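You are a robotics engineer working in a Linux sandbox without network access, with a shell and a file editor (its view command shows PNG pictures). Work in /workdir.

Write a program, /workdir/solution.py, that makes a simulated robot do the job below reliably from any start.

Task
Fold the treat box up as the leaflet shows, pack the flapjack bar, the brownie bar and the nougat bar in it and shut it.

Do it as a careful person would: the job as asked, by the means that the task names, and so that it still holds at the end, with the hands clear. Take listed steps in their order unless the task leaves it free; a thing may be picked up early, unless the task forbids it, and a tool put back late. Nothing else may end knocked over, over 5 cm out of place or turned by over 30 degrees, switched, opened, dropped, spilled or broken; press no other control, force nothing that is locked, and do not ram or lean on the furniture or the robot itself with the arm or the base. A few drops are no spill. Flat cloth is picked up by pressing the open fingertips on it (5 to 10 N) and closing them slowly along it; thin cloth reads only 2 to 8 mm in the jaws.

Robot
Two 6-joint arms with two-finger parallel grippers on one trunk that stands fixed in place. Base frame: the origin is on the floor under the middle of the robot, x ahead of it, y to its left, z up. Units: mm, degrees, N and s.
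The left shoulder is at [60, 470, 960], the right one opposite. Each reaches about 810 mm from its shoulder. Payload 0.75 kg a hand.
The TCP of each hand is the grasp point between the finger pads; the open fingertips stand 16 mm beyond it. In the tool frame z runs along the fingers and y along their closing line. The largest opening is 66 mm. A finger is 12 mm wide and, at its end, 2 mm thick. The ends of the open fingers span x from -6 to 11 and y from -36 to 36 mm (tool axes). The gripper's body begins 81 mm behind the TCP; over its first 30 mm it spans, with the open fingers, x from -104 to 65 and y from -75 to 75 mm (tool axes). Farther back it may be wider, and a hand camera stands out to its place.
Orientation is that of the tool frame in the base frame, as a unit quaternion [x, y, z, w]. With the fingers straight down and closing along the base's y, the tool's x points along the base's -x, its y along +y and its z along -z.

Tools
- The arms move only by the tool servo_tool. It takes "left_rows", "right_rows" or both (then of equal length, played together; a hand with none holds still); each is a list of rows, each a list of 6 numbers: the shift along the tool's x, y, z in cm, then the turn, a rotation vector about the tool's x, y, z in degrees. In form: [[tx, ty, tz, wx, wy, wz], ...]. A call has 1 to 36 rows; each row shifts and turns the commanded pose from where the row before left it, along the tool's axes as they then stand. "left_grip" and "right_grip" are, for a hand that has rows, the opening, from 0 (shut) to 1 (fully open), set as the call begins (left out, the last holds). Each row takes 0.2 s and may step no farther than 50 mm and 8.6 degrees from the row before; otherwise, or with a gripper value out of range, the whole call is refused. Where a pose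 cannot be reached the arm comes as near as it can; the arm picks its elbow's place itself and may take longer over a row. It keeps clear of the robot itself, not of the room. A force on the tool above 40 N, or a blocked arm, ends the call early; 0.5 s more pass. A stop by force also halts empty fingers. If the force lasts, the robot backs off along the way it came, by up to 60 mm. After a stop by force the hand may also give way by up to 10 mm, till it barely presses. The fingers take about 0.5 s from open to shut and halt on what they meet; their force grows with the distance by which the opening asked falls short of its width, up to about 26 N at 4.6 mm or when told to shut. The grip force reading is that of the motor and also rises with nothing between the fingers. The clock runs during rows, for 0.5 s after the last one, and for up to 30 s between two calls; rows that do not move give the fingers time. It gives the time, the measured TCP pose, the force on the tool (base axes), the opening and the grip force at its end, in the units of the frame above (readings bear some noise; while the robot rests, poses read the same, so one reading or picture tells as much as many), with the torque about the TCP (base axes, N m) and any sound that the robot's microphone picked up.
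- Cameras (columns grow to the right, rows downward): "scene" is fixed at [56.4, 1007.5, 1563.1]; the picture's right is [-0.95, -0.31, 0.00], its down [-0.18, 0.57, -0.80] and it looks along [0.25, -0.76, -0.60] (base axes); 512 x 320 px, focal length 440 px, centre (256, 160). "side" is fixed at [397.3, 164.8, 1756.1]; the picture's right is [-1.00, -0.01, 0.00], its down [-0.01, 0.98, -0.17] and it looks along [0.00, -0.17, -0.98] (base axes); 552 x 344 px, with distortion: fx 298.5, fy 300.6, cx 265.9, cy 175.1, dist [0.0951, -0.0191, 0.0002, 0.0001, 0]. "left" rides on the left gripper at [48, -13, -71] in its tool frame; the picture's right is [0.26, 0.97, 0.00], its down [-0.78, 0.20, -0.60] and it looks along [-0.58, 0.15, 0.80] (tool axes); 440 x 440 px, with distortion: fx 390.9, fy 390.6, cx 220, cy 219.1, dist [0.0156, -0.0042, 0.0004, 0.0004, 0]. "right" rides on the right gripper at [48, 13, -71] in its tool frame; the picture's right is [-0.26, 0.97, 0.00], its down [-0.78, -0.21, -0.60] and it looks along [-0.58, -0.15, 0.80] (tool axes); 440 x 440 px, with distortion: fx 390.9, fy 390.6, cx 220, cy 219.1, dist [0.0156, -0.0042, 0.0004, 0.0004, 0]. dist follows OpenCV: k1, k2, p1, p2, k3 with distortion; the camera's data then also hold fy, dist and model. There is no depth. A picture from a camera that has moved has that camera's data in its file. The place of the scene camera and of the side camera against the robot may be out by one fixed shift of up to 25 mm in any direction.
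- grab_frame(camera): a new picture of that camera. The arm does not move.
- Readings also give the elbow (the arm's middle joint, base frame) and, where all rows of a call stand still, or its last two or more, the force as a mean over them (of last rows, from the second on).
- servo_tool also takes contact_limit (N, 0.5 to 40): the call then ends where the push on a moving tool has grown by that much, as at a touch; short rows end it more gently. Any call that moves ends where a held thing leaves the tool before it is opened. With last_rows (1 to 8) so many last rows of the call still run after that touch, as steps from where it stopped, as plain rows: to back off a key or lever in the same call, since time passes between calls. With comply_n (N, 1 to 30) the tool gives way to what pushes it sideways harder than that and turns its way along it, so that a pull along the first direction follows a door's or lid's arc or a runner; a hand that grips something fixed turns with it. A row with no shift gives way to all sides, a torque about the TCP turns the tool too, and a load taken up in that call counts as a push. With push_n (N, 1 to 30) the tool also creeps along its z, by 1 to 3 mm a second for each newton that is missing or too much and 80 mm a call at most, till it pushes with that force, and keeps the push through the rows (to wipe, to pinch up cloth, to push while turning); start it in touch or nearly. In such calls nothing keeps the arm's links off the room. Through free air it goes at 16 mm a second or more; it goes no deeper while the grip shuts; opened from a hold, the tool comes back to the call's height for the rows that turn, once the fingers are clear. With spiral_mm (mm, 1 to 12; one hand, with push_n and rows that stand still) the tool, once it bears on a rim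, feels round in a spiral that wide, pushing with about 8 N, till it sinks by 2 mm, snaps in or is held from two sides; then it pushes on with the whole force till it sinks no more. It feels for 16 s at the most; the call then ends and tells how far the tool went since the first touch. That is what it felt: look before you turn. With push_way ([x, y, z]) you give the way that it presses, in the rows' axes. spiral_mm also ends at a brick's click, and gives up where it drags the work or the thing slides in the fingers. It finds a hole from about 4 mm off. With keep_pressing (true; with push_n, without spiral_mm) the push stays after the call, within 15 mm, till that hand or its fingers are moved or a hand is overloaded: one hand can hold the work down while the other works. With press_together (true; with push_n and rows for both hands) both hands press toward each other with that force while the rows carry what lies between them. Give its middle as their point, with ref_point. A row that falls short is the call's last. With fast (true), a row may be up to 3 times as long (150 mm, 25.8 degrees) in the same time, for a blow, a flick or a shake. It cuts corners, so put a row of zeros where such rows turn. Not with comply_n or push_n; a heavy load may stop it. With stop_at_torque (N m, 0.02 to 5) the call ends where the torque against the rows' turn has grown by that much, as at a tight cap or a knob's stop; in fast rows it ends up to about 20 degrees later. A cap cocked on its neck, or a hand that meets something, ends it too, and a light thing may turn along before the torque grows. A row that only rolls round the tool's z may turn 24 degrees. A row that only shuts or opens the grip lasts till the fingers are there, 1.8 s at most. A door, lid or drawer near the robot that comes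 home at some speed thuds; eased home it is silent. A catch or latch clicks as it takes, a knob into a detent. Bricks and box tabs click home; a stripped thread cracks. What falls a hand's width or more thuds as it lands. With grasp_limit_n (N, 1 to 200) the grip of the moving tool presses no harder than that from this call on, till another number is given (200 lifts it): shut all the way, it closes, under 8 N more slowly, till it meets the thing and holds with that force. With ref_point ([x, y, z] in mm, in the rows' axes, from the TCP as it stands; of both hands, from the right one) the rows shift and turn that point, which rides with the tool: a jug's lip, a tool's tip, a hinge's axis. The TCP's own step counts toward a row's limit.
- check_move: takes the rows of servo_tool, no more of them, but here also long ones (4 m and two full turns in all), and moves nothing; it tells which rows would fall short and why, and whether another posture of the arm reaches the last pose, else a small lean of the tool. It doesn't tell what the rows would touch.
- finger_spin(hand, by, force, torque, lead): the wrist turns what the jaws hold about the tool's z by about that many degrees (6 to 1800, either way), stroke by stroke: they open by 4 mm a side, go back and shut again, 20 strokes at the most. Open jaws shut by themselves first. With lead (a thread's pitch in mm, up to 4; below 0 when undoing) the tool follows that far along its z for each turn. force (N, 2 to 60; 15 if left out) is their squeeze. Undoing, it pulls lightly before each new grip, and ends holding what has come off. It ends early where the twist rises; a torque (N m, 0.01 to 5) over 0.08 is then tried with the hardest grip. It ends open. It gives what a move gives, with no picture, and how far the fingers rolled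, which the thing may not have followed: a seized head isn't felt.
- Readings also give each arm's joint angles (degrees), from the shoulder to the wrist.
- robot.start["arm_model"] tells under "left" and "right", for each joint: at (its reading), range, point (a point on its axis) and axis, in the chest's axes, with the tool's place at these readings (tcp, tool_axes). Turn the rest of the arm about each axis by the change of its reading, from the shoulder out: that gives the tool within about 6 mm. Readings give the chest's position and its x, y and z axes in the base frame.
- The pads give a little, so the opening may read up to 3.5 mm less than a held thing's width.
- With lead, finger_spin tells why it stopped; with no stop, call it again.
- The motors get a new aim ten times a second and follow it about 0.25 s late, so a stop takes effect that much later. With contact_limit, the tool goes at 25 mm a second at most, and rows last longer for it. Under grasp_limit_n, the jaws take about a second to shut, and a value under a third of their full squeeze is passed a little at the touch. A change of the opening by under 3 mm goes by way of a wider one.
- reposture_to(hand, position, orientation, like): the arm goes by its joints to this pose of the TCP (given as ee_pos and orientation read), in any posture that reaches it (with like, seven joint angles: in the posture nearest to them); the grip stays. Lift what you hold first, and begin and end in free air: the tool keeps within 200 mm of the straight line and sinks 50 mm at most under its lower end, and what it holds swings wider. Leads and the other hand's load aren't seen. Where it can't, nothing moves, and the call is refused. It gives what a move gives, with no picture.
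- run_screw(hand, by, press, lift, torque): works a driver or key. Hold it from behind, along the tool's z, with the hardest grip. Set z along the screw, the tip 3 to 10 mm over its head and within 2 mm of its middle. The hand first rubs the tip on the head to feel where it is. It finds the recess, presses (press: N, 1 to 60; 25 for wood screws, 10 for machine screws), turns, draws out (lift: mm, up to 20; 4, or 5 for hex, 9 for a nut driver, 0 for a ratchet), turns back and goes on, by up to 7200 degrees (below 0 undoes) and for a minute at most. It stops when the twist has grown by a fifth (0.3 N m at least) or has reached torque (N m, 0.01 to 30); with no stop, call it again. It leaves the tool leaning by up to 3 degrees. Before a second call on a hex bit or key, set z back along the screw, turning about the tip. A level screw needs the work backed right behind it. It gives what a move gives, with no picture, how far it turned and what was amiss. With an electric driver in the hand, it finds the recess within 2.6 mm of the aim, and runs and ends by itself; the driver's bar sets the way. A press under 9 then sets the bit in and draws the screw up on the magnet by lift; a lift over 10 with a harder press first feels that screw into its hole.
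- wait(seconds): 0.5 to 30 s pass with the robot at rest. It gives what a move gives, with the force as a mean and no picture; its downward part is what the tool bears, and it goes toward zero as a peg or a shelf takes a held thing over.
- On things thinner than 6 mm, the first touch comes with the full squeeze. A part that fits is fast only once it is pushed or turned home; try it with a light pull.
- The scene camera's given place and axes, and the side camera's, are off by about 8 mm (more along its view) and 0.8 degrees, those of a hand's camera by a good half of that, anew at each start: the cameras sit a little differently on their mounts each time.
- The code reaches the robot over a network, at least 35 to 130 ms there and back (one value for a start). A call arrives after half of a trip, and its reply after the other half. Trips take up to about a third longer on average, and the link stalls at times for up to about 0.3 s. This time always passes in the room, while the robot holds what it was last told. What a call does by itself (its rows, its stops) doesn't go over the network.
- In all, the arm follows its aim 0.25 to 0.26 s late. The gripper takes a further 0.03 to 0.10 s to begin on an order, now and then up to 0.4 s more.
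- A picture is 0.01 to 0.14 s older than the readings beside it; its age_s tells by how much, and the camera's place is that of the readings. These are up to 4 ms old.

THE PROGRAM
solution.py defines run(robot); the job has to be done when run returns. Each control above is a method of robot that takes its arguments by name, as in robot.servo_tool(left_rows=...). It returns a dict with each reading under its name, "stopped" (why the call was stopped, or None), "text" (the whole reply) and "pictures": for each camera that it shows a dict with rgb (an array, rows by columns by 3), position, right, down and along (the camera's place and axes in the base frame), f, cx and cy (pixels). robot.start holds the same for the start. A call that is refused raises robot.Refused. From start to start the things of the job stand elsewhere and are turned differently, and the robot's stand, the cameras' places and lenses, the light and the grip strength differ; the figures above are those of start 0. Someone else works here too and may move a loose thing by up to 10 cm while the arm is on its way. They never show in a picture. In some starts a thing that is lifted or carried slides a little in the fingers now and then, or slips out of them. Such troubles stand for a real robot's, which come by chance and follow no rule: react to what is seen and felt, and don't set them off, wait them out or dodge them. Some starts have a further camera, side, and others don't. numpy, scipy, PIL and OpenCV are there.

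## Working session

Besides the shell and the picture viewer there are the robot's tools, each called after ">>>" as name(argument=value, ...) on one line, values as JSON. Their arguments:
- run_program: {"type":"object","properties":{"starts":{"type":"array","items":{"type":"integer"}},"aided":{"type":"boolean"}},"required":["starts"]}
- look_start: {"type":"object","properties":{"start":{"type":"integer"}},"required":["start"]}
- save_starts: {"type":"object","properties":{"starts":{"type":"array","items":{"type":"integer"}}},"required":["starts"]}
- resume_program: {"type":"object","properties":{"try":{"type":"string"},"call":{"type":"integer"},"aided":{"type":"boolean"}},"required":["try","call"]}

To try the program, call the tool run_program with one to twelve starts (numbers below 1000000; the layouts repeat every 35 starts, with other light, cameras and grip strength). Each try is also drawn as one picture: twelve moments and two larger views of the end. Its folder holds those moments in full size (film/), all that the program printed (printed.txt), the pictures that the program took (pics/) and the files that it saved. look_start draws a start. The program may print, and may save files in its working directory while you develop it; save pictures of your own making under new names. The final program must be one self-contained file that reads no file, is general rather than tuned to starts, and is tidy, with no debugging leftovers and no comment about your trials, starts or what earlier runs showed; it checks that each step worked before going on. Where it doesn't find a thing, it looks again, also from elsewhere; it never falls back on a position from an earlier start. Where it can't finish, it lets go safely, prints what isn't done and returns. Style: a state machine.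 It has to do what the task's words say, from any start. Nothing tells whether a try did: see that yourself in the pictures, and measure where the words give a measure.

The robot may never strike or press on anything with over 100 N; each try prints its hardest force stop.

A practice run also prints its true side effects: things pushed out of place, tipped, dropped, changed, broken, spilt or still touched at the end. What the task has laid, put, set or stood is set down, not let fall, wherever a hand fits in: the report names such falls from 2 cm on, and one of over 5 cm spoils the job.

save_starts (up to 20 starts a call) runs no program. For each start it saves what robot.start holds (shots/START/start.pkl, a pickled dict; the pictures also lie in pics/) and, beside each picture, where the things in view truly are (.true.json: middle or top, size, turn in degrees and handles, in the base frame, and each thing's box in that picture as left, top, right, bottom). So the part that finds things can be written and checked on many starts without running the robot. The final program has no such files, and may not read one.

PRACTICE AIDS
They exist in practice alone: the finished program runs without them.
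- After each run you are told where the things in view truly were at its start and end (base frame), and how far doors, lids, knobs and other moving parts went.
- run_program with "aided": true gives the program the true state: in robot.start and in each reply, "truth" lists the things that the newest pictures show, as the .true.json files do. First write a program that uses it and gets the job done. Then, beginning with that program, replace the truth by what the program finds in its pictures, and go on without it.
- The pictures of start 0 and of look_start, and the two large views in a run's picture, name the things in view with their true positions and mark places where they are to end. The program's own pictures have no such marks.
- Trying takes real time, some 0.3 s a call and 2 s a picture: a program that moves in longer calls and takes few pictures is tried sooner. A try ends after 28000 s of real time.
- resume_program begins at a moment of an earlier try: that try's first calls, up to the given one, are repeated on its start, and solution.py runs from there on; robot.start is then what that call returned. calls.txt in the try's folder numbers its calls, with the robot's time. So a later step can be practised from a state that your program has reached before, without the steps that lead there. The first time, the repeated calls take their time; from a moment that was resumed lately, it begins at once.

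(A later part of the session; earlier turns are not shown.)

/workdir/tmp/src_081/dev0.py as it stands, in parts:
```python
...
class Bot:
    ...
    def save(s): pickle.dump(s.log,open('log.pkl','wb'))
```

View /workdir/tmp/v111.png

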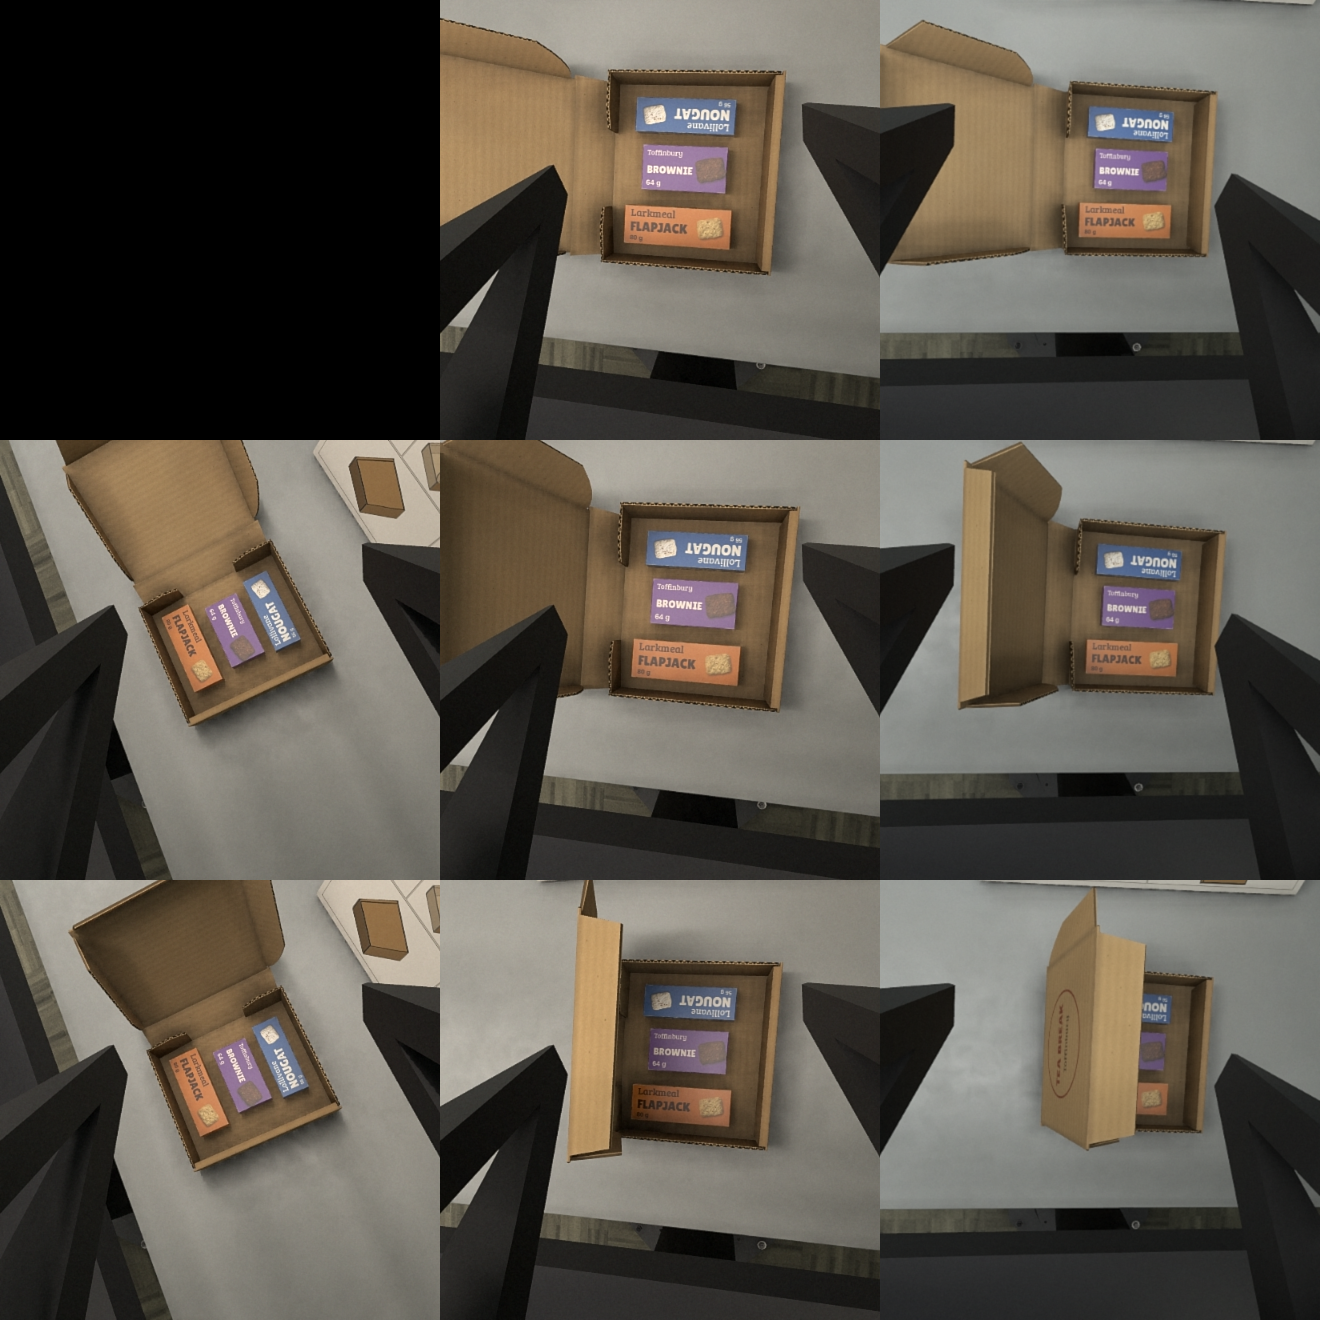

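```bash
cd /workdir && ls runs/081_start111/pics | grep -v json | grep -v scene | sort -n | tr '\n' ' '; cat t52.py; cat fake.py | head -80; cat go.sh; cat src/dev2.py
```

```text
000_left.png 000_right.png 000_side.png 005_side.png 007_side.png 011_left.png 015_left.png 018_left.png 023_left.png 027_left.png 032_left.png 036_left.png 040_left.png 044_left.png 048_left.png 056_right.png 060_right.png 064_right.png 068_right.png 071_right.png 075_right.png 079_right.png 082_right.png 086_right.png 089_right.png 093_side.png 095_side.png 097_side.png 099_side.png 101_right.png 121_left.png 143_left.png 165_left.png 186_left.png 208_left.png 227_left.png 255_left.png 277_left.png 297_left.png 314_left.png 339_left.png 368_left.png 393_left.png 420_left.png 437_left.png 456_left.png 474_right.png 492_right.png 512_left.png 531_left.png 585_right.png 606_left.png 626_left.png 645_left.png 665_left.png 685_left.png 714_left.png 734_left.png 754_left.png 771_left.png 791_right.png 797_left.png 812_right.png 817_left.png 822_right.png 826_right.png 828_right.png 841_right.png 843_right.png 849_left.png 854_right.png 858_right.png 860_right.png 874_right.png 877_right.png 883_left.png 888_right.png 892_right.png 894_right.png 896_right.png 907_right.png 910_right.png 916_left.png 921_right.png 943_right.png 949_left.png 954_right.png 984_right.png 990_left.png 995_right.png 1025_right.png 1031_left.png 1036_right.png from fake import *
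import ears
real=ears.choose_pair
def cp(rig,box,worker,ways,spots,obs,**k):
    poses,hold=real(rig,box,worker,ways,spots,obs,**k)
    print(' %.2f %s'%(rig.strain(worker,poses,obs),np.int32(poses[0][:3,2]*57)),end=''); return poses,hold
ears.choose_pair=cp
for n,j in jobs('075','fold_ears',False):
    print(n,end='')
    for name in EARS:
        LOG.clear()
        try: fold_ear(j.rig,j.box,name,151+6*('back' in name)); print(' %d |'%min(LOG),end='')
        except Trouble as t: print(t,end='')
        j.box.angles[name]=88; j.rig.park(*j.rig.arms)
    print()
import sys,pickle,re,glob,time; sys.path.insert(0,'src')
from job import *
np.set_printoptions(suppress=True,linewidth=200,precision=1)
LOG=[]
def play(self,runs,**o):
    for arm,run in runs.items():
        for T,f in run:
            q=arm.joints_for(T,nearest=True)
            if gap_between(arm.chain(q)[0],T)[0]>15: raise Trouble('reach')
            arm.q=arm.goal_q=q; arm.goal=T; arm.force=np.asarray(f,float)
            a,b=[arm_balls(x,x.q) for x in self.arms]
            LOG.append(min((cdist(a[:,:3],b[:,:3])-a[:,3:]-b[:,3]).min(),*[finger_room(x.pose,x.gap,o[None,:3])-o[3] for x,B in zip(self.arms,(b,a)) for o in B[:10]]))
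        if arm.name+'_grip' in o: arm.gap=max(66*o[arm.name+'_grip'],8.4)
    return True
Rig.play=play; Rig.wait=lambda s,t:None; Rig.expect=lambda s,a:True; Rig.note=lambda *a:None
def jobs(run,state,last=True):
    for d in sorted(glob.glob('runs/%s_start*'%run)):
        ns=re.findall(r'## (\d+) %s'%state,open(d+'/out.txt').read())
        if ns: yield d[5:],pickle.load(open('%s/job%s.pkl'%(d,ns[-1 if last else 0]),'rb'))
#!/bin/bash
# go.sh "drive-args"
cat > /workdir/solution.py <<F
import sys; sys.path.insert(0,'/workdir/src')
from job import *
from dev2 import *
$2
def run(robot): drive(robot,$1)
F
"dev harness: logging, truth, checkpoints"
import pickle,copy,time,traceback,os
from rig import *
np.set_printoptions(suppress=True,linewidth=200,precision=1)
SH={'left side':'L','right side':'R','left front ear':'LF','right front ear':'RF','left back ear':'LB','right back ear':'RB','front wall':'F','wall top':'T','inner wall':'I','back wall':'B','lid':'lid','left lid wing':'LW','right lid wing':'RW','lid flap':'flap'}
class Spy:
    def __init__(s,robot):
        s.robot=robot; s.start=robot.start; s.Refused=robot.Refused; s.n=0; s.T={}; s.f=open('out.txt','w'); s.last=s.start; s.upd(s.start)
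    def upd(s,r):
        s.seen={t['name']:t for t in r.get('truth',[])}; s.T.update(s.seen)
    def p(s,*a): print(*a,file=s.f,flush=True)
    def __getattr__(s,name):
        f=getattr(s.robot,name)
        def g(**k):
            r=f(**k); s.n+=1; s.upd(r)
            if name!='grab_frame':
                s.last=r
                extra=[l for l in r['text'].split('\n') if not l.startswith(('left_','right_','left joints allow','right joints allow','chest','clock','stops so'))]
                extra=[l for l in extra if name!='wait' or 'stop' in l or 'back' in l or 'ound' in l or 'click' in l]
                if extra: s.p('   !!',s.n,extra)
            return r
        return g
    def state(s,names=None):
        t=s.seen.get('treat box')
        return ('%s %d%s '%([int(v) for v in t['centre'][:2]],t['yaw'],' tilt%s'%t['tilt'] if t['tilt'] else '') if t else '')+' '.join('%s=%.0f'%(v,s.seen['treat box '+k]['now']) for k,v in SH.items() if 'treat box '+k in s.seen and (abs(s.seen['treat box '+k]['now'])>1.5 if names is None else k in names))
WATCH={'press_front':['front wall','wall top','inner wall'],'crease_front':['wall top','inner wall'],'close_front':['front wall','wall top','inner wall','left side','right side','left front ear','right front ear'],'fold_lid_edges':['left lid wing','right lid wing','lid flap'],'fold_back':['back wall','lid','lid flap'],'shut_box':['back wall','lid','lid flap','left lid wing','right lid wing'],'survey':[],'find_bars':[],'clear_table':[],'pack_bars':[]}
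def note(rig,tag,arm=None):
    s=rig.robot
    if isinstance(tag,tuple):
        kind=tag[0]
        if kind=='state':
            job=tag[1]; rig.watch=WATCH.get(job.state); rig.robot=None; pickle.dump(job,open('job%d.pkl'%s.n,'wb')); rig.robot=s
            s.p('##',s.n,job.state,'t=%d'%s.last['clock'],'real %d'%(time.time()-s.t0))
            if job.state in s.until: raise Stop()
            return
        if kind=='picture': return s.grab_frame(camera='scene') and None
        if kind=='look':
            _,job,hand,ps,b,shown,due=tag; t=true_box(rig,None) if s.T else b
            record(rig,job.loose,ps,[job.eyes.casts[n] for n in (hand.name,'scene')],before=job.box,truth=t)
            return s.p(s.n,'LOOK',np.int32(b.place),b.place-t.place,' '.join('%s=%d/%d'%(SH[k],round(t.angles[k]),round(b.angles[k])) for k in SH if abs(b.angles[k]-t.angles[k])>5 and 'treat box '+k in s.seen or any(k in g for g in job.loose)),'%.2f'%(shown/due))
        if kind=='calibrated':
            if s.T: rig.G=gauge(s,rig.box)
            return
        if kind=='bar':
            b=tag[1]; t=s.seen.get(b.name); o=''
            if t:
                c=apply(rig.G,t['centre']); o='err %s z %.0f tilt %s'%(np.r_[b.place[:2]-c[:2],wrap(2*(b.place[2]-t['yaw']-np.degrees(np.arctan2(rig.G[1,0],rig.G[0,0]))))/2],t['centre'][2],t['tilt'])
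            tag='BAR %s %s %s %s %s'%(b.name[0],tag[2],np.int32(b.place),o,np.round(b.report,2).tolist() if tag[2] in('aim','unseen','located','moved') else '')
        if kind=='stage':
            if not getattr(rig,'detail',1): return
            tag='stage %.0f lean %.0f gap %.0f anchor %s'%(*tag[2:],tag[1].anchor_now())
    s.p(s.n,tag,*(['e',apply(arm.pose,TIP)-apply(arm.goal,TIP),'g %.1f/%.0f'%(arm.gap,arm.squeeze),'F',np.round(s.last[arm.name+'_ft_force']).astype(int)] if arm else []),s.state(getattr(rig,'watch',None)))
class Stop(Exception): pass
def drive(robot,resume=None,until=(),prep=None):
    import job as J,glob
    spy=Spy(robot); spy.until=until; spy.t0=time.time()
    if resume:
        j=pickle.load(open(glob.glob('/workdir/runs/%s/job%d.pkl'%resume)[0],'rb')); j.rig.robot=spy; spy.n=resume[1]; j.__dict__.setdefault('full_strokes',Counter()); j.rig.__dict__.setdefault('clicks',0)
    else: j=J.Job(spy)
    if prep: prep(j)
    try: j.run()
    except Stop: pass
    except Exception: spy.p('CRASH',traceback.format_exc()[-900:])
    spy.p('## END',spy.n,j.state,'real %d cpu %d'%(time.time()-spy.t0,time.process_time()))
Rig.note=note
def truth_box(spy,box,cam='side'):
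    from scipy.optimize import least_squares
    if cam:
        spy.grab_frame(camera=cam)
    for k in SH:
        if 'treat box '+k in spy.T: box.angles[k]=spy.T['treat box '+k]['now']
    t=spy.T['treat box']; x0=np.array([*t['centre'][:2],t['yaw']])
    def res(x):
        box.place=x; F=panel_frames(box.pose,box.angles)
        return np.concatenate([(x-x0)*(1 if 'treat box' in spy.seen else .01)]+[apply(F[k],(PANELS[k].outline.min(0)+PANELS[k].outline.max(0))/2)[:2]-spy.seen['treat box '+k]['centre'][:2] for k in SH if 'treat box '+k in spy.seen])
    box.place=least_squares(res,x0,loss='cauchy').x
def save(rig,*things):
    r=rig.robot; rig.robot=None; pickle.dump((rig,things),open('state%d.pkl'%r.n,'wb')); rig.robot=r; r.p('## checkpoint',r.n)
def load(spy,run,n):
    rig,things=pickle.load(open('/workdir/runs/%s/state%d.pkl'%(run,n),'rb')); rig.robot=spy; spy.n=n; return (rig,*things)
CAL={27:([-8.25,2.32,-1.28,1.26,-.4,.22,-3.65,-2.28,-2.0],[4.61,-2.75,-1.19,-.36,-.18,-.02,1.74,.9,1.7]),4:([-6.03,-1.29,-1.7,.92,-.24,-.1,-2.32,-1.01,-1.9],[-2.84,.27,-.04,.84,.24,-.2,-2.62,-.82,.2])}

def recentre(rig,box,place,drag):
    truth_box(rig.robot,box); d=box.place-place
    if np.hypot(*d[:2])>14 or abs(d[2])>5: drag(rig,box,place); truth_box(rig.robot,box)

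def gauge(spy,box):
    "remember the transform from truth to the calibrated frame"
    t=Box(); truth_box(spy,t); return box.pose@inverse(t.pose)
def true_box(rig,cam='side'):
    t=Box(); truth_box(rig.robot,t,cam); T=rig.G@t.pose
    t.place=np.r_[T[:2,3],np.degrees(np.arctan2(T[1,0],T[0,0]))]; return t
def record(rig,tag,pictures,casts,**more):
    pickle.dump(dict(tag=tag,pics=[({**p.data,'rgb':np.uint8(p.data['rgb'])},p.camera,c) for p,c in zip(pictures,casts)],**more),open('look%d.pkl'%rig.robot.n,'wb'))
def revive(spy,run,n,now=None):
    rig,*things=load(spy,run,n)
    if now:
        spy.n=now
        for a in rig.arms: a.read(spy.start); a.restart()
    return (rig,*things)
def which(robot,*cases):
    "pick the checkpoint whose clock matches"
    import re
    def t(c): return int(re.search(r'## %d \w+ t=(\d+)'%c[1],open('/workdir/runs/%s/out.txt'%c[0]).read()).group(1))
    return min(cases,key=lambda c:abs(t(c)+.5-robot.start['clock']))
```

```bash
cd /workdir && cat > sheet.py <<'E'
import sys
from PIL import Image,ImageDraw
d='runs/%s/pics/'%sys.argv[1]
names=sys.argv[2:]
n=min(len(names),4) if len(names)!=6 and len(names)!=9 else 3
S=400
W=Image.new('RGB',(S*n,S*((len(names)+n-1)//n)))
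for i,m in enumerate(names):
    im=Image.open(d+m+'.png').convert('RGB'); im.thumbnail((S,S)); ImageDraw.Draw(im).text((4,4),m,fill='yellow')
    W.paste(im,(S*(i%n),S*(i//n)))
W.save('tmp/sheet.png')
E
python3 sheet.py 081_start111 585_right 606_left 626_left 645_left 665_left 685_left 714_left 734_left 754_left 771_left 791_right 1036_right; cat src/fold.py
```

```text
from eyes import *

# ---------------------------------------------------------------- folding a crease with one hand

LEVEL = -2.5                # the lean with one fingertip on the card and the other on the table
MOST_LEAN = 50.0
FLAT = 6.0
SLIDING = 40.0              # a panel this steep to the closing line slides along the finger
SET_TIME = 5.0


def springs_back_to(angle):
    return 0.62 * (angle - 8.7)


class Crease:
    """A hand astride a crease that lies on the table.

    One fingertip (the anchor) presses on the card beside the crease. The other takes the panel
    along as the hand leans over the anchor and closes.
    """

    def __init__(self, arm, hinge, length, along, side, tilts, most_lean=MOST_LEAN):
        self.arm, self.length, self.side, self.tilts, self.along, self.most_lean = arm, length, side, tilts, along, most_lean
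        self.hinge = hinge @ frame([0, along, 0])

    def pose(self, anchor, lean, gap, height=0.0):
        tilt = np.interp(lean, [10, self.most_lean], self.tilts)
        R = rot_y(lean) @ rot_x(tilt) @ hand_axes([0, 0, -1], [self.side, 0, 0])
        return self.hinge @ tip_pose([anchor, 0, CARD / 2 + height], R, self.side, gap)

    def anchor_now(self):
        return apply(inverse(self.hinge) @ self.arm.pose, TIP + [0, self.side * self.arm.gap / 2, 0])

    def lean_now(self):
        across = self.side * (inverse(self.hinge) @ self.arm.pose)[:3, 1]
        return np.degrees(np.arctan2(-across[2], across[0]))

    def seen_from_anchor(self, anchor, lean, angle):
        """For points on the panel's outer face: how far across the jaws and how far up the fingers they lie."""
        face = np.c_[-np.linspace(0, self.length, 50), np.zeros(50), np.full(50, -CARD / 2)] @ rot_y(angle).T
        local = (face - [anchor, 0, CARD / 2 + 2.5 * np.sin(np.radians(max(lean, 0)))]) @ rot_y(lean)
        return -local[:, 0], local[:, 2]

    def gap_for(self, anchor, lean, angle):
        across, depth = self.seen_from_anchor(anchor, lean, angle)
        return (across - 0.096 * depth)[depth >= min(0, depth.max())].max()

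    def lean_for(self, anchor, angle, depth):
        """The lean at which the panel's edge lies so far up the fingers."""
        across, height = [v[-1] for v in self.seen_from_anchor(anchor, 0, angle)]
        return np.degrees(np.arccos(np.clip(depth / np.hypot(across, height), -1, 1)) - np.arctan2(across, height))


def choose_crease(rig, hinge, length, spots, anchor, leans, obstacles=NOTHING):
    """The arm, the spot along the hinge and the tilt of the hand that suit best."""
    tilts = (0, 10, -10, 20, -20, 30, -30)
    options = sorted(product(tilts, tilts, spots, rig.arms, (1, -1)), key=lambda o: o[0] ** 2 + (o[1] - o[0]) ** 2)
    best, least = None, np.inf
    for first, last, along, arm, side in options:
        cost = (first ** 2 + (last - first) ** 2) / 600
        if cost >= least:
            break
        crease = Crease(arm, hinge, length, along, side, (first, last), leans[-1])
        poses = [crease.pose(anchor, lean, 60 - 0.8 * lean) for lean in leans]
        cost += rig.strain(arm, [lifted(poses[0], CRUISE - TABLE)] + poses, obstacles)
        if cost < least:
            cost += abs(arm.joints_for(poses[0])[5]) / 2000 + abs(along) / 2000
        if cost < least:
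            best, least = crease, cost
    if best is None:
        raise Trouble('no hand can get astride the crease')
    return best


def plan_stroke(crease, angle, top):
    """Where the anchor goes, and the stages (panel's angle, lean, gap) of a stroke."""
    anchor = min(FULL_GAP - 4.5 - crease.length * np.cos(np.radians(min(angle, 90))), 38)
    least = LEVEL if angle < FLAT else 0.0
    depth = min(crease.seen_from_anchor(anchor, least, angle)[1][-1], max(crease.length - 0.7 * anchor - 5, 10))
    lean = least if angle < SLIDING else np.clip(crease.lean_for(anchor, angle, depth + 3), 0, angle - SLIDING)
    while lean > 1 and crease.gap_for(anchor, lean, angle) > FULL_GAP - 5:
        lean -= 1
    stages = [(angle, lean, crease.gap_for(anchor, lean, angle))]
    if angle < SLIDING:
        depth = crease.seen_from_anchor(anchor, lean, angle)[1][-1]
        while lean < (32 if least < 0 else crease.most_lean - 3) and angle < min(top - 17, 100):
            angle += 4.0
            lean = max(lean, crease.lean_for(anchor, angle, depth))
            stages.append((angle, lean, crease.gap_for(anchor, lean, angle)))
    else:
        for angle in np.linspace(angle, top, int((top - angle) / 11) + 2)[1:]:
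            most = min(lean + 16, crease.most_lean, max(angle - SLIDING - 15, lean))
            lean = np.clip(crease.lean_for(anchor, angle, depth), lean, most)
            stages.append((angle, lean, crease.gap_for(anchor, lean, angle)))
    return anchor, stages


def fold_stroke(rig, crease, angle, top):
    """Fold a panel on from the angle it has, and hold it there so that the crease sets.

    A low panel's edge is wedged against the finger, so a light squeeze takes it along as far as the hand
    leans. A steep one slides along the finger and follows the closing jaws up to the top.
    Tells whether the stroke ran to its end.
    """
    arm = crease.arm
    anchor, stages = plan_stroke(crease, angle, top)
    _, lean, snug = stages[0]
    wide = min(snug + 9, FULL_GAP)
    begin = crease.pose(anchor - 1, lean, wide)
    rig.travel(arm, begin @ frame([0, 0, -12 - crease.length * np.sin(np.radians(min(angle, 90)))]), wide)
    rig.settle(arm)
    going = rig.move(arm, begin, step=10) and rig.move(arm, crease.pose(anchor, lean, wide), force=crease.hinge[:3, :3] @ (3, 0, -24))
    rig.note(('stage', crease, angle, lean, wide), arm)
    going = going and rig.move(arm, force=arm.firm) and rig.move(arm, force=arm.firm)
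    passed = stages[:1]
    rig.note(('stage', crease, angle, lean, wide), arm)
    if angle < SLIDING:
        shut = stages[-1][2] - 10
        going = going and rig.move(arm, crease.pose(anchor, lean, snug - 1), force=arm.force, gap=shut, grasp_limit_n=9, still=4)
        rig.note('shut %.1f lean %.1f' % (snug, crease.lean_now()), arm)
        easing = [(angle, lean + by, snug) for by in (0, 0, 0.3, 0.7, 1.4)]
        poses = [crease.pose(anchor, lean, gap - 2) for _, lean, gap in easing + stages[1:]]
        half, push = len(easing) + len(stages) // 2, arm.firm
        for part, share in ((poses[:half], 1.0), (poses[half:], 0.8)):
            going = going and rig.move(arm, arm.goal, *part, force=share * push, turn=4, gap=shut,
                                       grasp_limit_n=np.interp(angle, (FLAT, 20), (13, 9)))
        passed = stages[::-5][::-1]
    else:
        for reached, lean, gap in stages[1:]:
            if going:
                going = rig.work(arm, crease.pose(anchor, lean, gap), force=arm.firm, gap=gap, turn=4, grasp_limit_n=200)
                passed.append((reached, lean, gap))
                rig.note(('stage', crease, reached, lean, gap), arm)
    rig.note('top %.0f %.0f %.1f' % passed[-1], arm)
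    if going:
        rig.wait(SET_TIME)
        rig.note('held', arm)
        rig.move(arm, force=(0, 0, -8))
    for reached, lean, gap in passed[-2::-1 - (angle >= SLIDING)] or passed:
        gap = min(gap + 8, FULL_GAP)
        rig.move(arm, crease.pose(anchor, lean, gap), force=(0, 0, -5), gap=gap, turn=7, grasp_limit_n=200)
        if reached < springs_back_to(passed[-1][0]):
            break
    rig.move(arm, arm.goal, arm.goal @ frame([0, 0, -50]))
    rig.note('released', arm)
    return going
```

View /workdir/tmp/sheet.png

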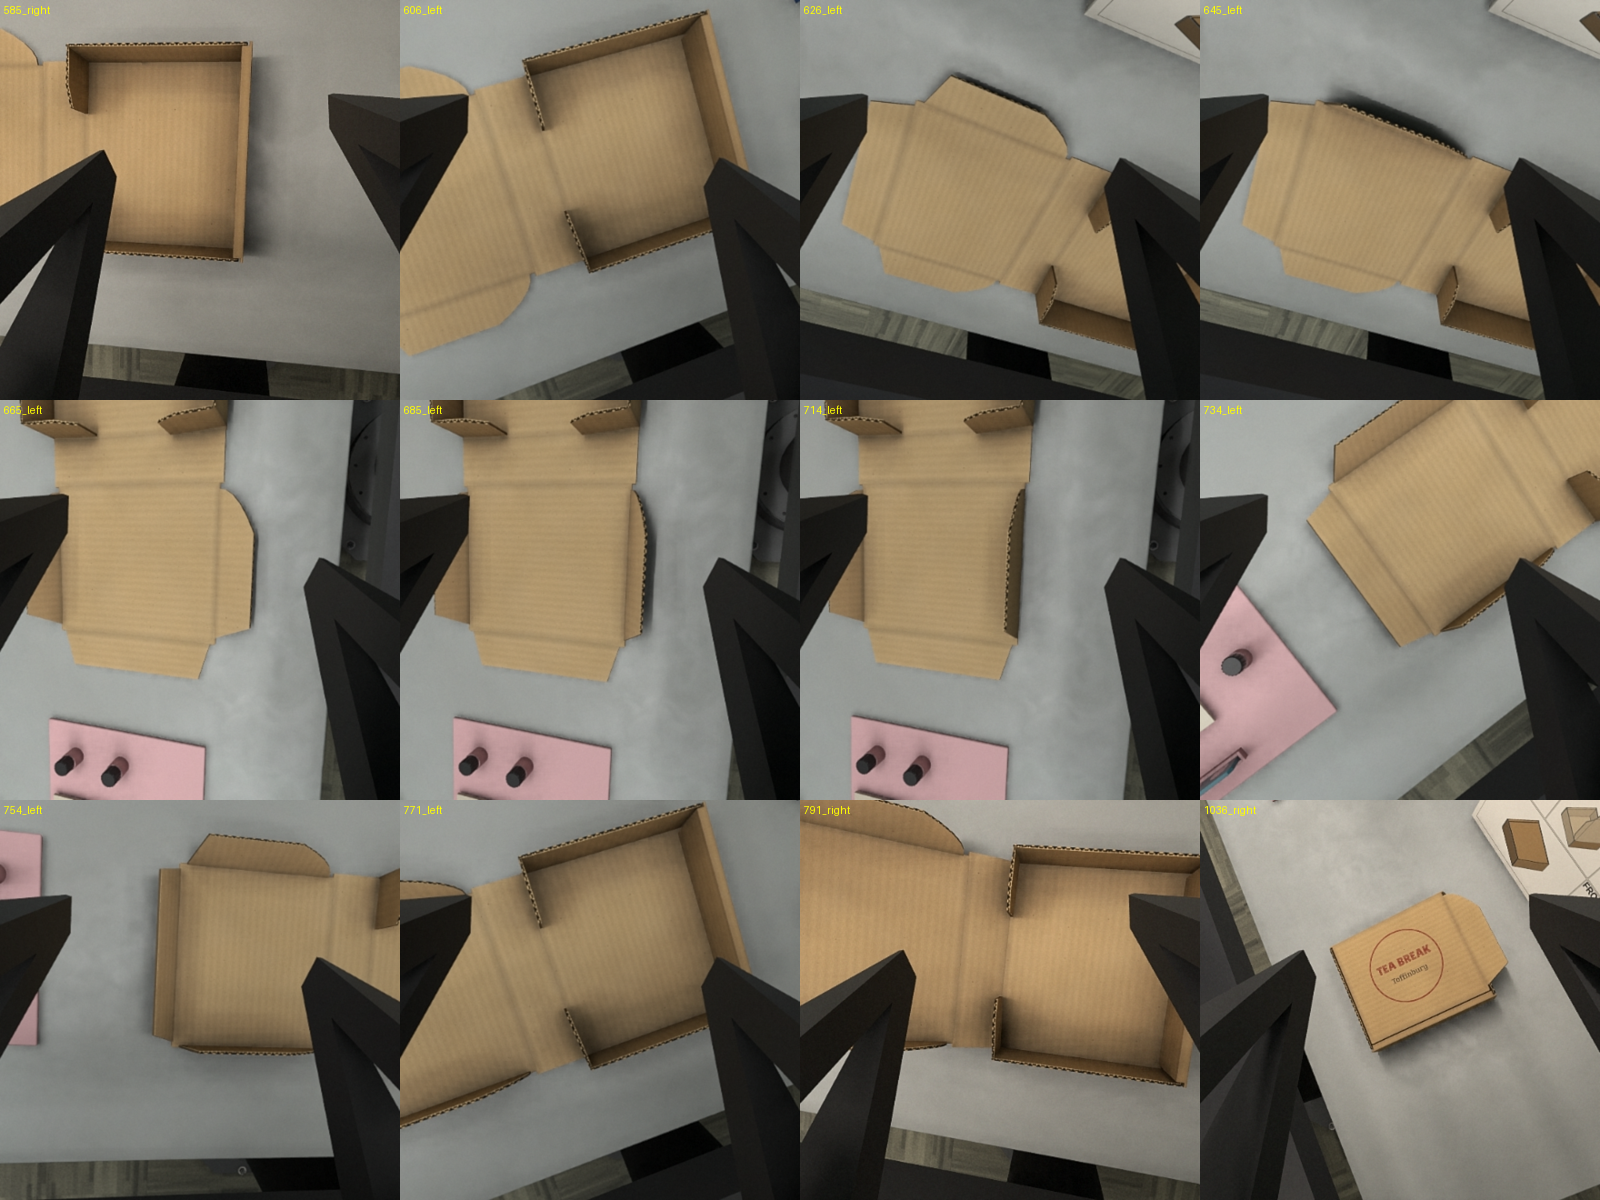

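```bash
cd /workdir && cat src/rig.py src/worktop.py; ls shots | wc -l; ls shots | sort -n | tr '\n' ' '; cat runs/081_start108/pics/004_scene.json; python3 -c "
from PIL import Image
d='runs/081_start108/pics/'
a=Image.open(d+'004_scene.png');b=Image.open(d+'005_side.png');print(a.size,b.size)
W=Image.new('RGB',(a.size[0]+b.size[0],max(a.size[1],b.size[1])));W.paste(a,(0,0));W.paste(b,(a.size[0],0));W.resize((W.size[0]*3//2,W.size[1]*3//2)).save('tmp/v.png')"
```

```text
from boxmodel import *

# ---------------------------------------------------------------- moving

CRUISE = TABLE + 95.0       # height of the fingertips on the way from place to place
NOTHING = np.zeros((0, 4))


def lifted(T, by):
    return frame([0, 0, by]) @ T


def as_balls(points, radius=2.0):
    return np.c_[points, np.full(len(points), radius)]


def swept(arm, poses):
    """The room that an arm takes up in a run of poses."""
    return np.concatenate([arm_balls(arm, arm.joints_for(T)) for T in poses]) + [0, 0, 0, 8]


class Rig:
    """Both arms, and what they have to keep clear of."""

    def __init__(self, robot, box, bars):
        self.robot, self.box, self.bars = robot, box, bars
        self.left, self.right = self.arms = [Arm(name, robot.start) for name in ('left', 'right')]
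        self.leaflet = np.zeros((0, 3))     # points on the leaflet's face
        self.clutter = np.zeros((0, 3))     # points over things that are no part of the job
        self.clicks, self.slipped = 0, False

    def things(self, but=None):
        """Points on all that lies on the table beside the box."""
        return np.concatenate([self.leaflet, self.clutter] + [bar.points for bar in self.bars if bar.place is not None and bar is not but])

    def other(self, arm):
        return self.right if arm is self.left else self.left

    def take(self, reply):
        """Read a reply. Tells whether there was no stop, which makes both arms forget their commanded poses."""
        for arm in self.arms:
            arm.read(reply)
            if reply['stopped']:
                arm.restart()
        self.slipped = 'held thing' in (reply['stopped'] or '')
        self.clicks += sum(line.count('click') for line in reply['text'].splitlines() if line.startswith('heard'))
        return not reply['stopped']

    def wait(self, seconds):
        before = [arm.pose for arm in self.arms]
        self.take(self.robot.wait(seconds=float(seconds)))
        for arm, pose in zip(self.arms, before):
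            backed_off = gap_between(pose, arm.pose)[0] > 5 and np.linalg.norm(arm.felt) < 7
            if backed_off:
                self.note('BACKED OFF', arm)
                arm.restart(0.4)

    def play(self, runs, **options):
        """Take each arm through its run of poses and forces, a row each. Tells whether there was no stop."""
        for arm, run in runs.items():
            if any(gap_between(arm.chain(arm.joints_for(T, nearest=True))[0], T)[0] > 15 for T, _ in run):
                raise Trouble('the %s arm cannot reach %s' % (arm.name, np.round(run[-1][0][:3, 3])))
        rows = {arm: [row for T, force in run for row in arm.rows_to(T, force)] for arm, run in runs.items()}
        count = max(map(len, rows.values()))
        for i in range(0, count, 36):
            part = {arm.name + '_rows': (rows[arm] + [[0.0] * 6] * count)[i:min(i + 36, count)] for arm in runs}
            if not self.take(self.robot.servo_tool(**part, **options)):
                return False
        return True

    def move(self, arm, *targets, step=25.0, turn=7.0, force=NO_FORCE, still=0, gap=None, **options):
        """Go in straight lines through the targets, the push of the fingertips changing to the force given."""
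        poses, last = [], arm.goal
        for T in targets:
            far, angle = gap_between(last, T)
            parts = int(max(far / step, angle / turn) - 1e-6) + 1
            poses += [blend(last, T, (i + 1) / parts) for i in range(parts)]
            last = T
        change = np.asarray(force, float) - arm.force
        ramp = int(np.linalg.norm(change) / 8) + 1
        poses += [last] * (max(ramp - len(poses), 0) + still)
        if gap is not None:
            options[arm.name + '_grip'] = float(np.clip(gap / FULL_GAP, 0, 1))
        return self.play({arm: [(T, arm.force + change * min(1, (i + 1) / ramp)) for i, T in enumerate(poses)]}, **options)

    def work(self, arm, *targets, **options):
        """A move that goes on where card slides in the jaws. Such a stop also ends the other hand's push."""
        other = self.other(arm)
        pose, force = other.goal, other.force
        for _ in range(3):
            if self.move(arm, *targets, **options):
                return True
            if not self.slipped or (force.any() and not self.move(other, pose, force=force)):
                break
            targets = targets[-1:]
        return False

    def settle(self, arm, within=0.8):
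        """In free air: work off what the tool lacks of its goal."""
        for _ in range(3):
            if not within < arm.lack < 10:
                return
            arm.trim = arm.trim + 0.8 * (apply(arm.goal, TIP) - apply(arm.pose, TIP))
            self.move(arm)

    def room(self, arm, q, obstacles):
        """How far the hand and forearm keep from the table, the stand and some obstacles (balls)."""
        balls = arm_balls(arm, q)
        gaps = np.c_[balls[:, 2] - TABLE - CARD, np.hypot(np.maximum(balls[:, 0] - 200, 0), np.maximum(balls[:, 2] - 835, 0)),
                     cdist(balls[:, :3], obstacles[:, :3]) - obstacles[:, 3]]
        return (gaps.min(1) - balls[:, 3]).min()

    def strain(self, arm, poses, obstacles=NOTHING):
        """How near a run of poses comes to the arm's limits and to obstacles: 0 is easy, inf is impossible."""
        worst, last, obstacles = 0.0, None, np.r_[as_balls(self.things(), 8), obstacles]
        for T in poses:
            q = arm.joints_for(T)
            if q is None or (last is not None and np.abs(q - last).max() > 140):
                return np.inf
            margins = [(67 - q[1]) / 8, (q[2] - 22) / 15, (150 - q[2]) / 15, (q[4] - 10) / 20,
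                       (122 - q[4]) / 10, (150 - abs(q[3])) / 40, (170 - abs(q[5])) / 25]
            if min(margins) >= 0:
                margins.append(self.room(arm, q, obstacles) / 15)
            if min(margins) < 0:
                return np.inf
            worst, last = max(worst, (np.maximum(1 - np.array(margins), 0) ** 2).sum()), q
        return worst

    def easiest(self, arm, ways, obstacles=NOTHING):
        """Of some ways (cost, poses), the poses of the one that suits the arm best."""
        best, least = None, np.inf
        for cost, poses in sorted(ways, key=lambda way: way[0]):
            if cost >= least:
                break
            cost += self.strain(arm, [lifted(poses[0], max(CRUISE - poses[0][2, 3] + 15, 0)), *poses], obstacles)
            if cost < least:
                best, least = poses, cost
        if best is None:
            raise Trouble('the %s arm finds no posture for its move' % arm.name)
        return best

    def aloft(self, poses):
        """The poses, lifted so that the hand is over whatever stands near it."""
        card, raised = self.box.raised_points(), []
        for T in poses:
            hand = apply(T, [TIP, [0, 0, -60], [0, 0, -130]])
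            near = cdist(card[:, :2], hand[:, :2]).min(1) < 95
            raised.append(lifted(T, max(card[near, 2].max(initial=CRUISE - 35) + 35 - hand[0, 2], 0)))
        return raised

    def travel(self, arm, T, gap=None):
        """Go up, across by the joints and down to T."""
        arm.trim = np.zeros(3)
        ends = self.aloft([arm.goal, T])
        begin, end = [arm.joints_for(X, nearest=True) for X in ends]
        parts = int(np.max(np.abs(end - begin) / [4, 5, 5, 7, 7, 7])) + 1
        way = self.aloft([arm.chain(q)[0] for q in np.linspace(begin, end, parts + 1)])
        way = [arm.chain(arm.joints_for(X, nearest=True))[0] for X in way]
        if gap_between(arm.goal, way[0])[0] > 20:
            self.move(arm, way[0])
            self.expect(arm)
        if not self.move(arm, *way, T, step=45, turn=8, gap=gap):
            raise Trouble('the %s arm met something on its way' % arm.name)
        if not self.expect(arm):
            self.move(arm, way[-1], T)

    def expect(self, arm):
        good = arm.learn()
        good or self.note('UNEXPECTED %s %s' % (arm.q - arm.goal_q, arm.q), arm)
        return good

    def park(self, *arms):
        for arm in arms:
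            rest = arm.chain(np.array([-12 * np.sign(arm.shoulder[1]), 5, 85, 0, 75, 0]))[0]
            if gap_between(arm.goal, rest)[0] > 30:
                self.travel(arm, rest, FULL_GAP)

    def withdraw(self):
        """Let go of whatever is held or pressed, and get both hands clear."""
        for arm in self.arms:
            try:
                if apply(arm.pose, TIP)[2] < CRUISE + 100:
                    self.move(arm, gap=arm.gap + 10, grasp_limit_n=200, still=2)
                    self.move(arm, arm.chain(arm.joints_for(arm.goal @ frame([0, 0, -40]), nearest=True))[0], step=10)
                self.park(arm)
            except (Trouble, self.robot.Refused) as trouble:
                print('While getting clear: %s.' % trouble)
from bars import *

# ---------------------------------------------------------------- room on the table

PINCH_REACH = 570.0         # from the right shoulder to the front crease
CELLS = (grid_points(np.arange(150, 570, 10), np.arange(-500, 700, 10)) + [0, 0, TABLE]).reshape(42, -1, 3)
BLANK_POINTS = np.r_[BLANK_EDGES[::3, 2:5], BLANK_SHAPE[0]]
FINGER_SPOTS = np.array([[-12, -202, 0], [12, -202, 0]])
PRESSED_SPOTS = np.array([[-96, -86, 0], [-92, 240, 0], [0, -150, 0]])
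IN_THE_WAY = 12.0


def largest_patch(shown):
    count, patches = cv2.connectedComponents(cv2.morphologyEx(np.uint8(shown), cv2.MORPH_OPEN, np.ones((3, 3))))
    return patches == 1 + np.argmax([np.sum(patches == i + 1) for i in range(count)])


def table_corner(picture):
    """The least x and y at which a picture shows the table, which stands square to the robot."""
    shown = {colour: picture.at(mask, CELLS) for colour, mask in picture.colours.items()}
    light = picture.at(picture.light, CELLS)
    bare = shown['table'] & (light > np.percentile(light[shown['table']], 70) - 0.35)
    covered = cv2.dilate(np.uint8(np.any([shown[colour] for colour in ('card', *WRAPPERS)], 0)), np.ones((3, 3)))
    return np.sort(CELLS[largest_patch(bare | covered) & bare, :2], axis=0)[8] - 4


def short_of(room, wanted, least):
    """What it costs to have less room than wanted."""
    return (np.maximum(wanted - room, 0) / (wanted - least)) ** 2 + np.maximum(least - room, 0)


class Worktop:
    """The table's near and right edges, and the place on it where the box is folded."""

    def __init__(self, rig, pictures):
        self.rig = rig
        pad = CELLS[largest_patch(np.any([picture.at(picture.colours['pink'], CELLS) for picture in pictures], 0))]
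        if len(pad) > 12:
            rig.clutter = CELLS[::2, ::2][inset(pad, CELLS[::2, ::2]) > -10] + [0, 0, 15]
        self.fixed = cKDTree(np.r_[rig.leaflet, rig.clutter][:, :2])
        self.corner = np.minimum(np.max([table_corner(picture) for picture in pictures], 0), rig.things()[:, :2].min(0))
        options = []
        for x, short, turn in product(range(382, 443, 10), (-16, -8, 0, 10, 20, 30, 40), (0, 5, -5)):
            place = np.array([x, np.sqrt(PINCH_REACH ** 2 - (x - 60) ** 2) - 387 - short, turn])
            room = self.fixed.query(apply(on_table(place), BLANK_POINTS)[:, :2])[0].min()
            support = (apply(on_table(place), PRESSED_SPOTS)[:, :2] - self.corner).min()
            cost = short_of(room, 20, 0) + short_of(support, 15, -10) + short_of(place[1] - self.corner[1], 256, 240)
            options.append((cost + abs(x - 402) / 100 + abs(short) / 100 + abs(turn) / 20, place))
        self.place = min(options, key=lambda option: option[0])[1]

    def room_beside_blank(self, points):
        """How far points are from the blank as it slides to its place and is folded there."""
        begin, end = self.rig.box.pose, on_table(self.place)
        way = np.concatenate([apply(blend(begin, end, s), BLANK_POINTS) for s in np.linspace(0, 1, 12)])
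        return np.minimum(cKDTree(way[:, :2]).query(points[..., :2])[0] + 3,
                          cKDTree(apply(end, np.r_[BLANK_POINTS, FINGER_SPOTS])[:, :2]).query(points[..., :2])[0])

    def open_places(self, bar):
        """Places where a bar is out of the blank's way and in reach, its points at each, and their costs."""
        places = np.array(list(product(np.arange(self.corner[0] + 24, 700, 12), np.arange(self.corner[1] + 24, 80, 12), range(0, 180, 15))))
        turns = Rot.from_euler('z', places[:, 2:], degrees=True).as_matrix()[:, :2, :2]
        points = np.einsum('nij,pj->npi', turns, bar.top[:, :2]) + places[:, None, :2]
        out = places[:, :2] - self.rig.right.shoulder[:2]
        wrist = np.minimum(*[np.linalg.norm(out + s * 100 * turns[:, :, 0], axis=1) for s in (1, -1)])
        cost = (short_of(self.room_beside_blank(points).min(1), 45, IN_THE_WAY + 3) + short_of(self.fixed.query(points)[0].min(1), 50, 20)
                + short_of(((points + places[:, None, :2]) / 2 - self.corner).min((1, 2)), 45, 13)
                + short_of(-wrist, -480, -580) + short_of(wrist, 300, 220))
        best = cost.argsort()[:2500]
        return places[best], points[best], cost[best]

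    def clearing_move(self, bars):
        """Which of some bars to move first, and to which places, so that there is room for them all."""
        spots, best, least = {bar: self.open_places(bar) for bar in bars}, None, np.inf
        for order, bias in product(permutations(bars), ((0, 0), (-1, 1), (1, 1), (-1, 0), (-1, -1))):
            lying, moves, total = {bar: bar.points[:, :2] for bar in self.rig.bars}, [], 0
            for bar in order:
                places, points, cost = spots[bar]
                others = cKDTree(np.concatenate([lying[other] for other in lying if other is not bar]))
                cost = cost + short_of(others.query(points)[0].min(1), 35, 15) + np.linalg.norm((places - bar.place)[:, :2], axis=1) / 1500
                ranks = np.argsort(cost + places[:, :2] @ bias / 60)
                lying[bar], total = points[ranks[0]], total + cost[ranks[0]]
                moves.append((bar, places[ranks[:15]]))
            if total < least:
                best, least = moves[0], total
        self.report = least
        return best
40
0 1 2 3 4 5 6 7 8 9 10 11 12 13 14 15 16 17 18 19 20 21 22 23 24 25 26 27 28 29 30 31 32 33 34 35 36 37 38 39 {"position": [147.2, -848.7, 1618.7], "right": [0.9592, -0.2828, 0.0], "down": [-0.2072, -0.7028, -0.6805], "along": [0.1925, 0.6527, -0.7327], "f": 325.8, "cx": 256.0, "cy": 160.0, "age_s": 0.046}(512, 320) (552, 344)
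```

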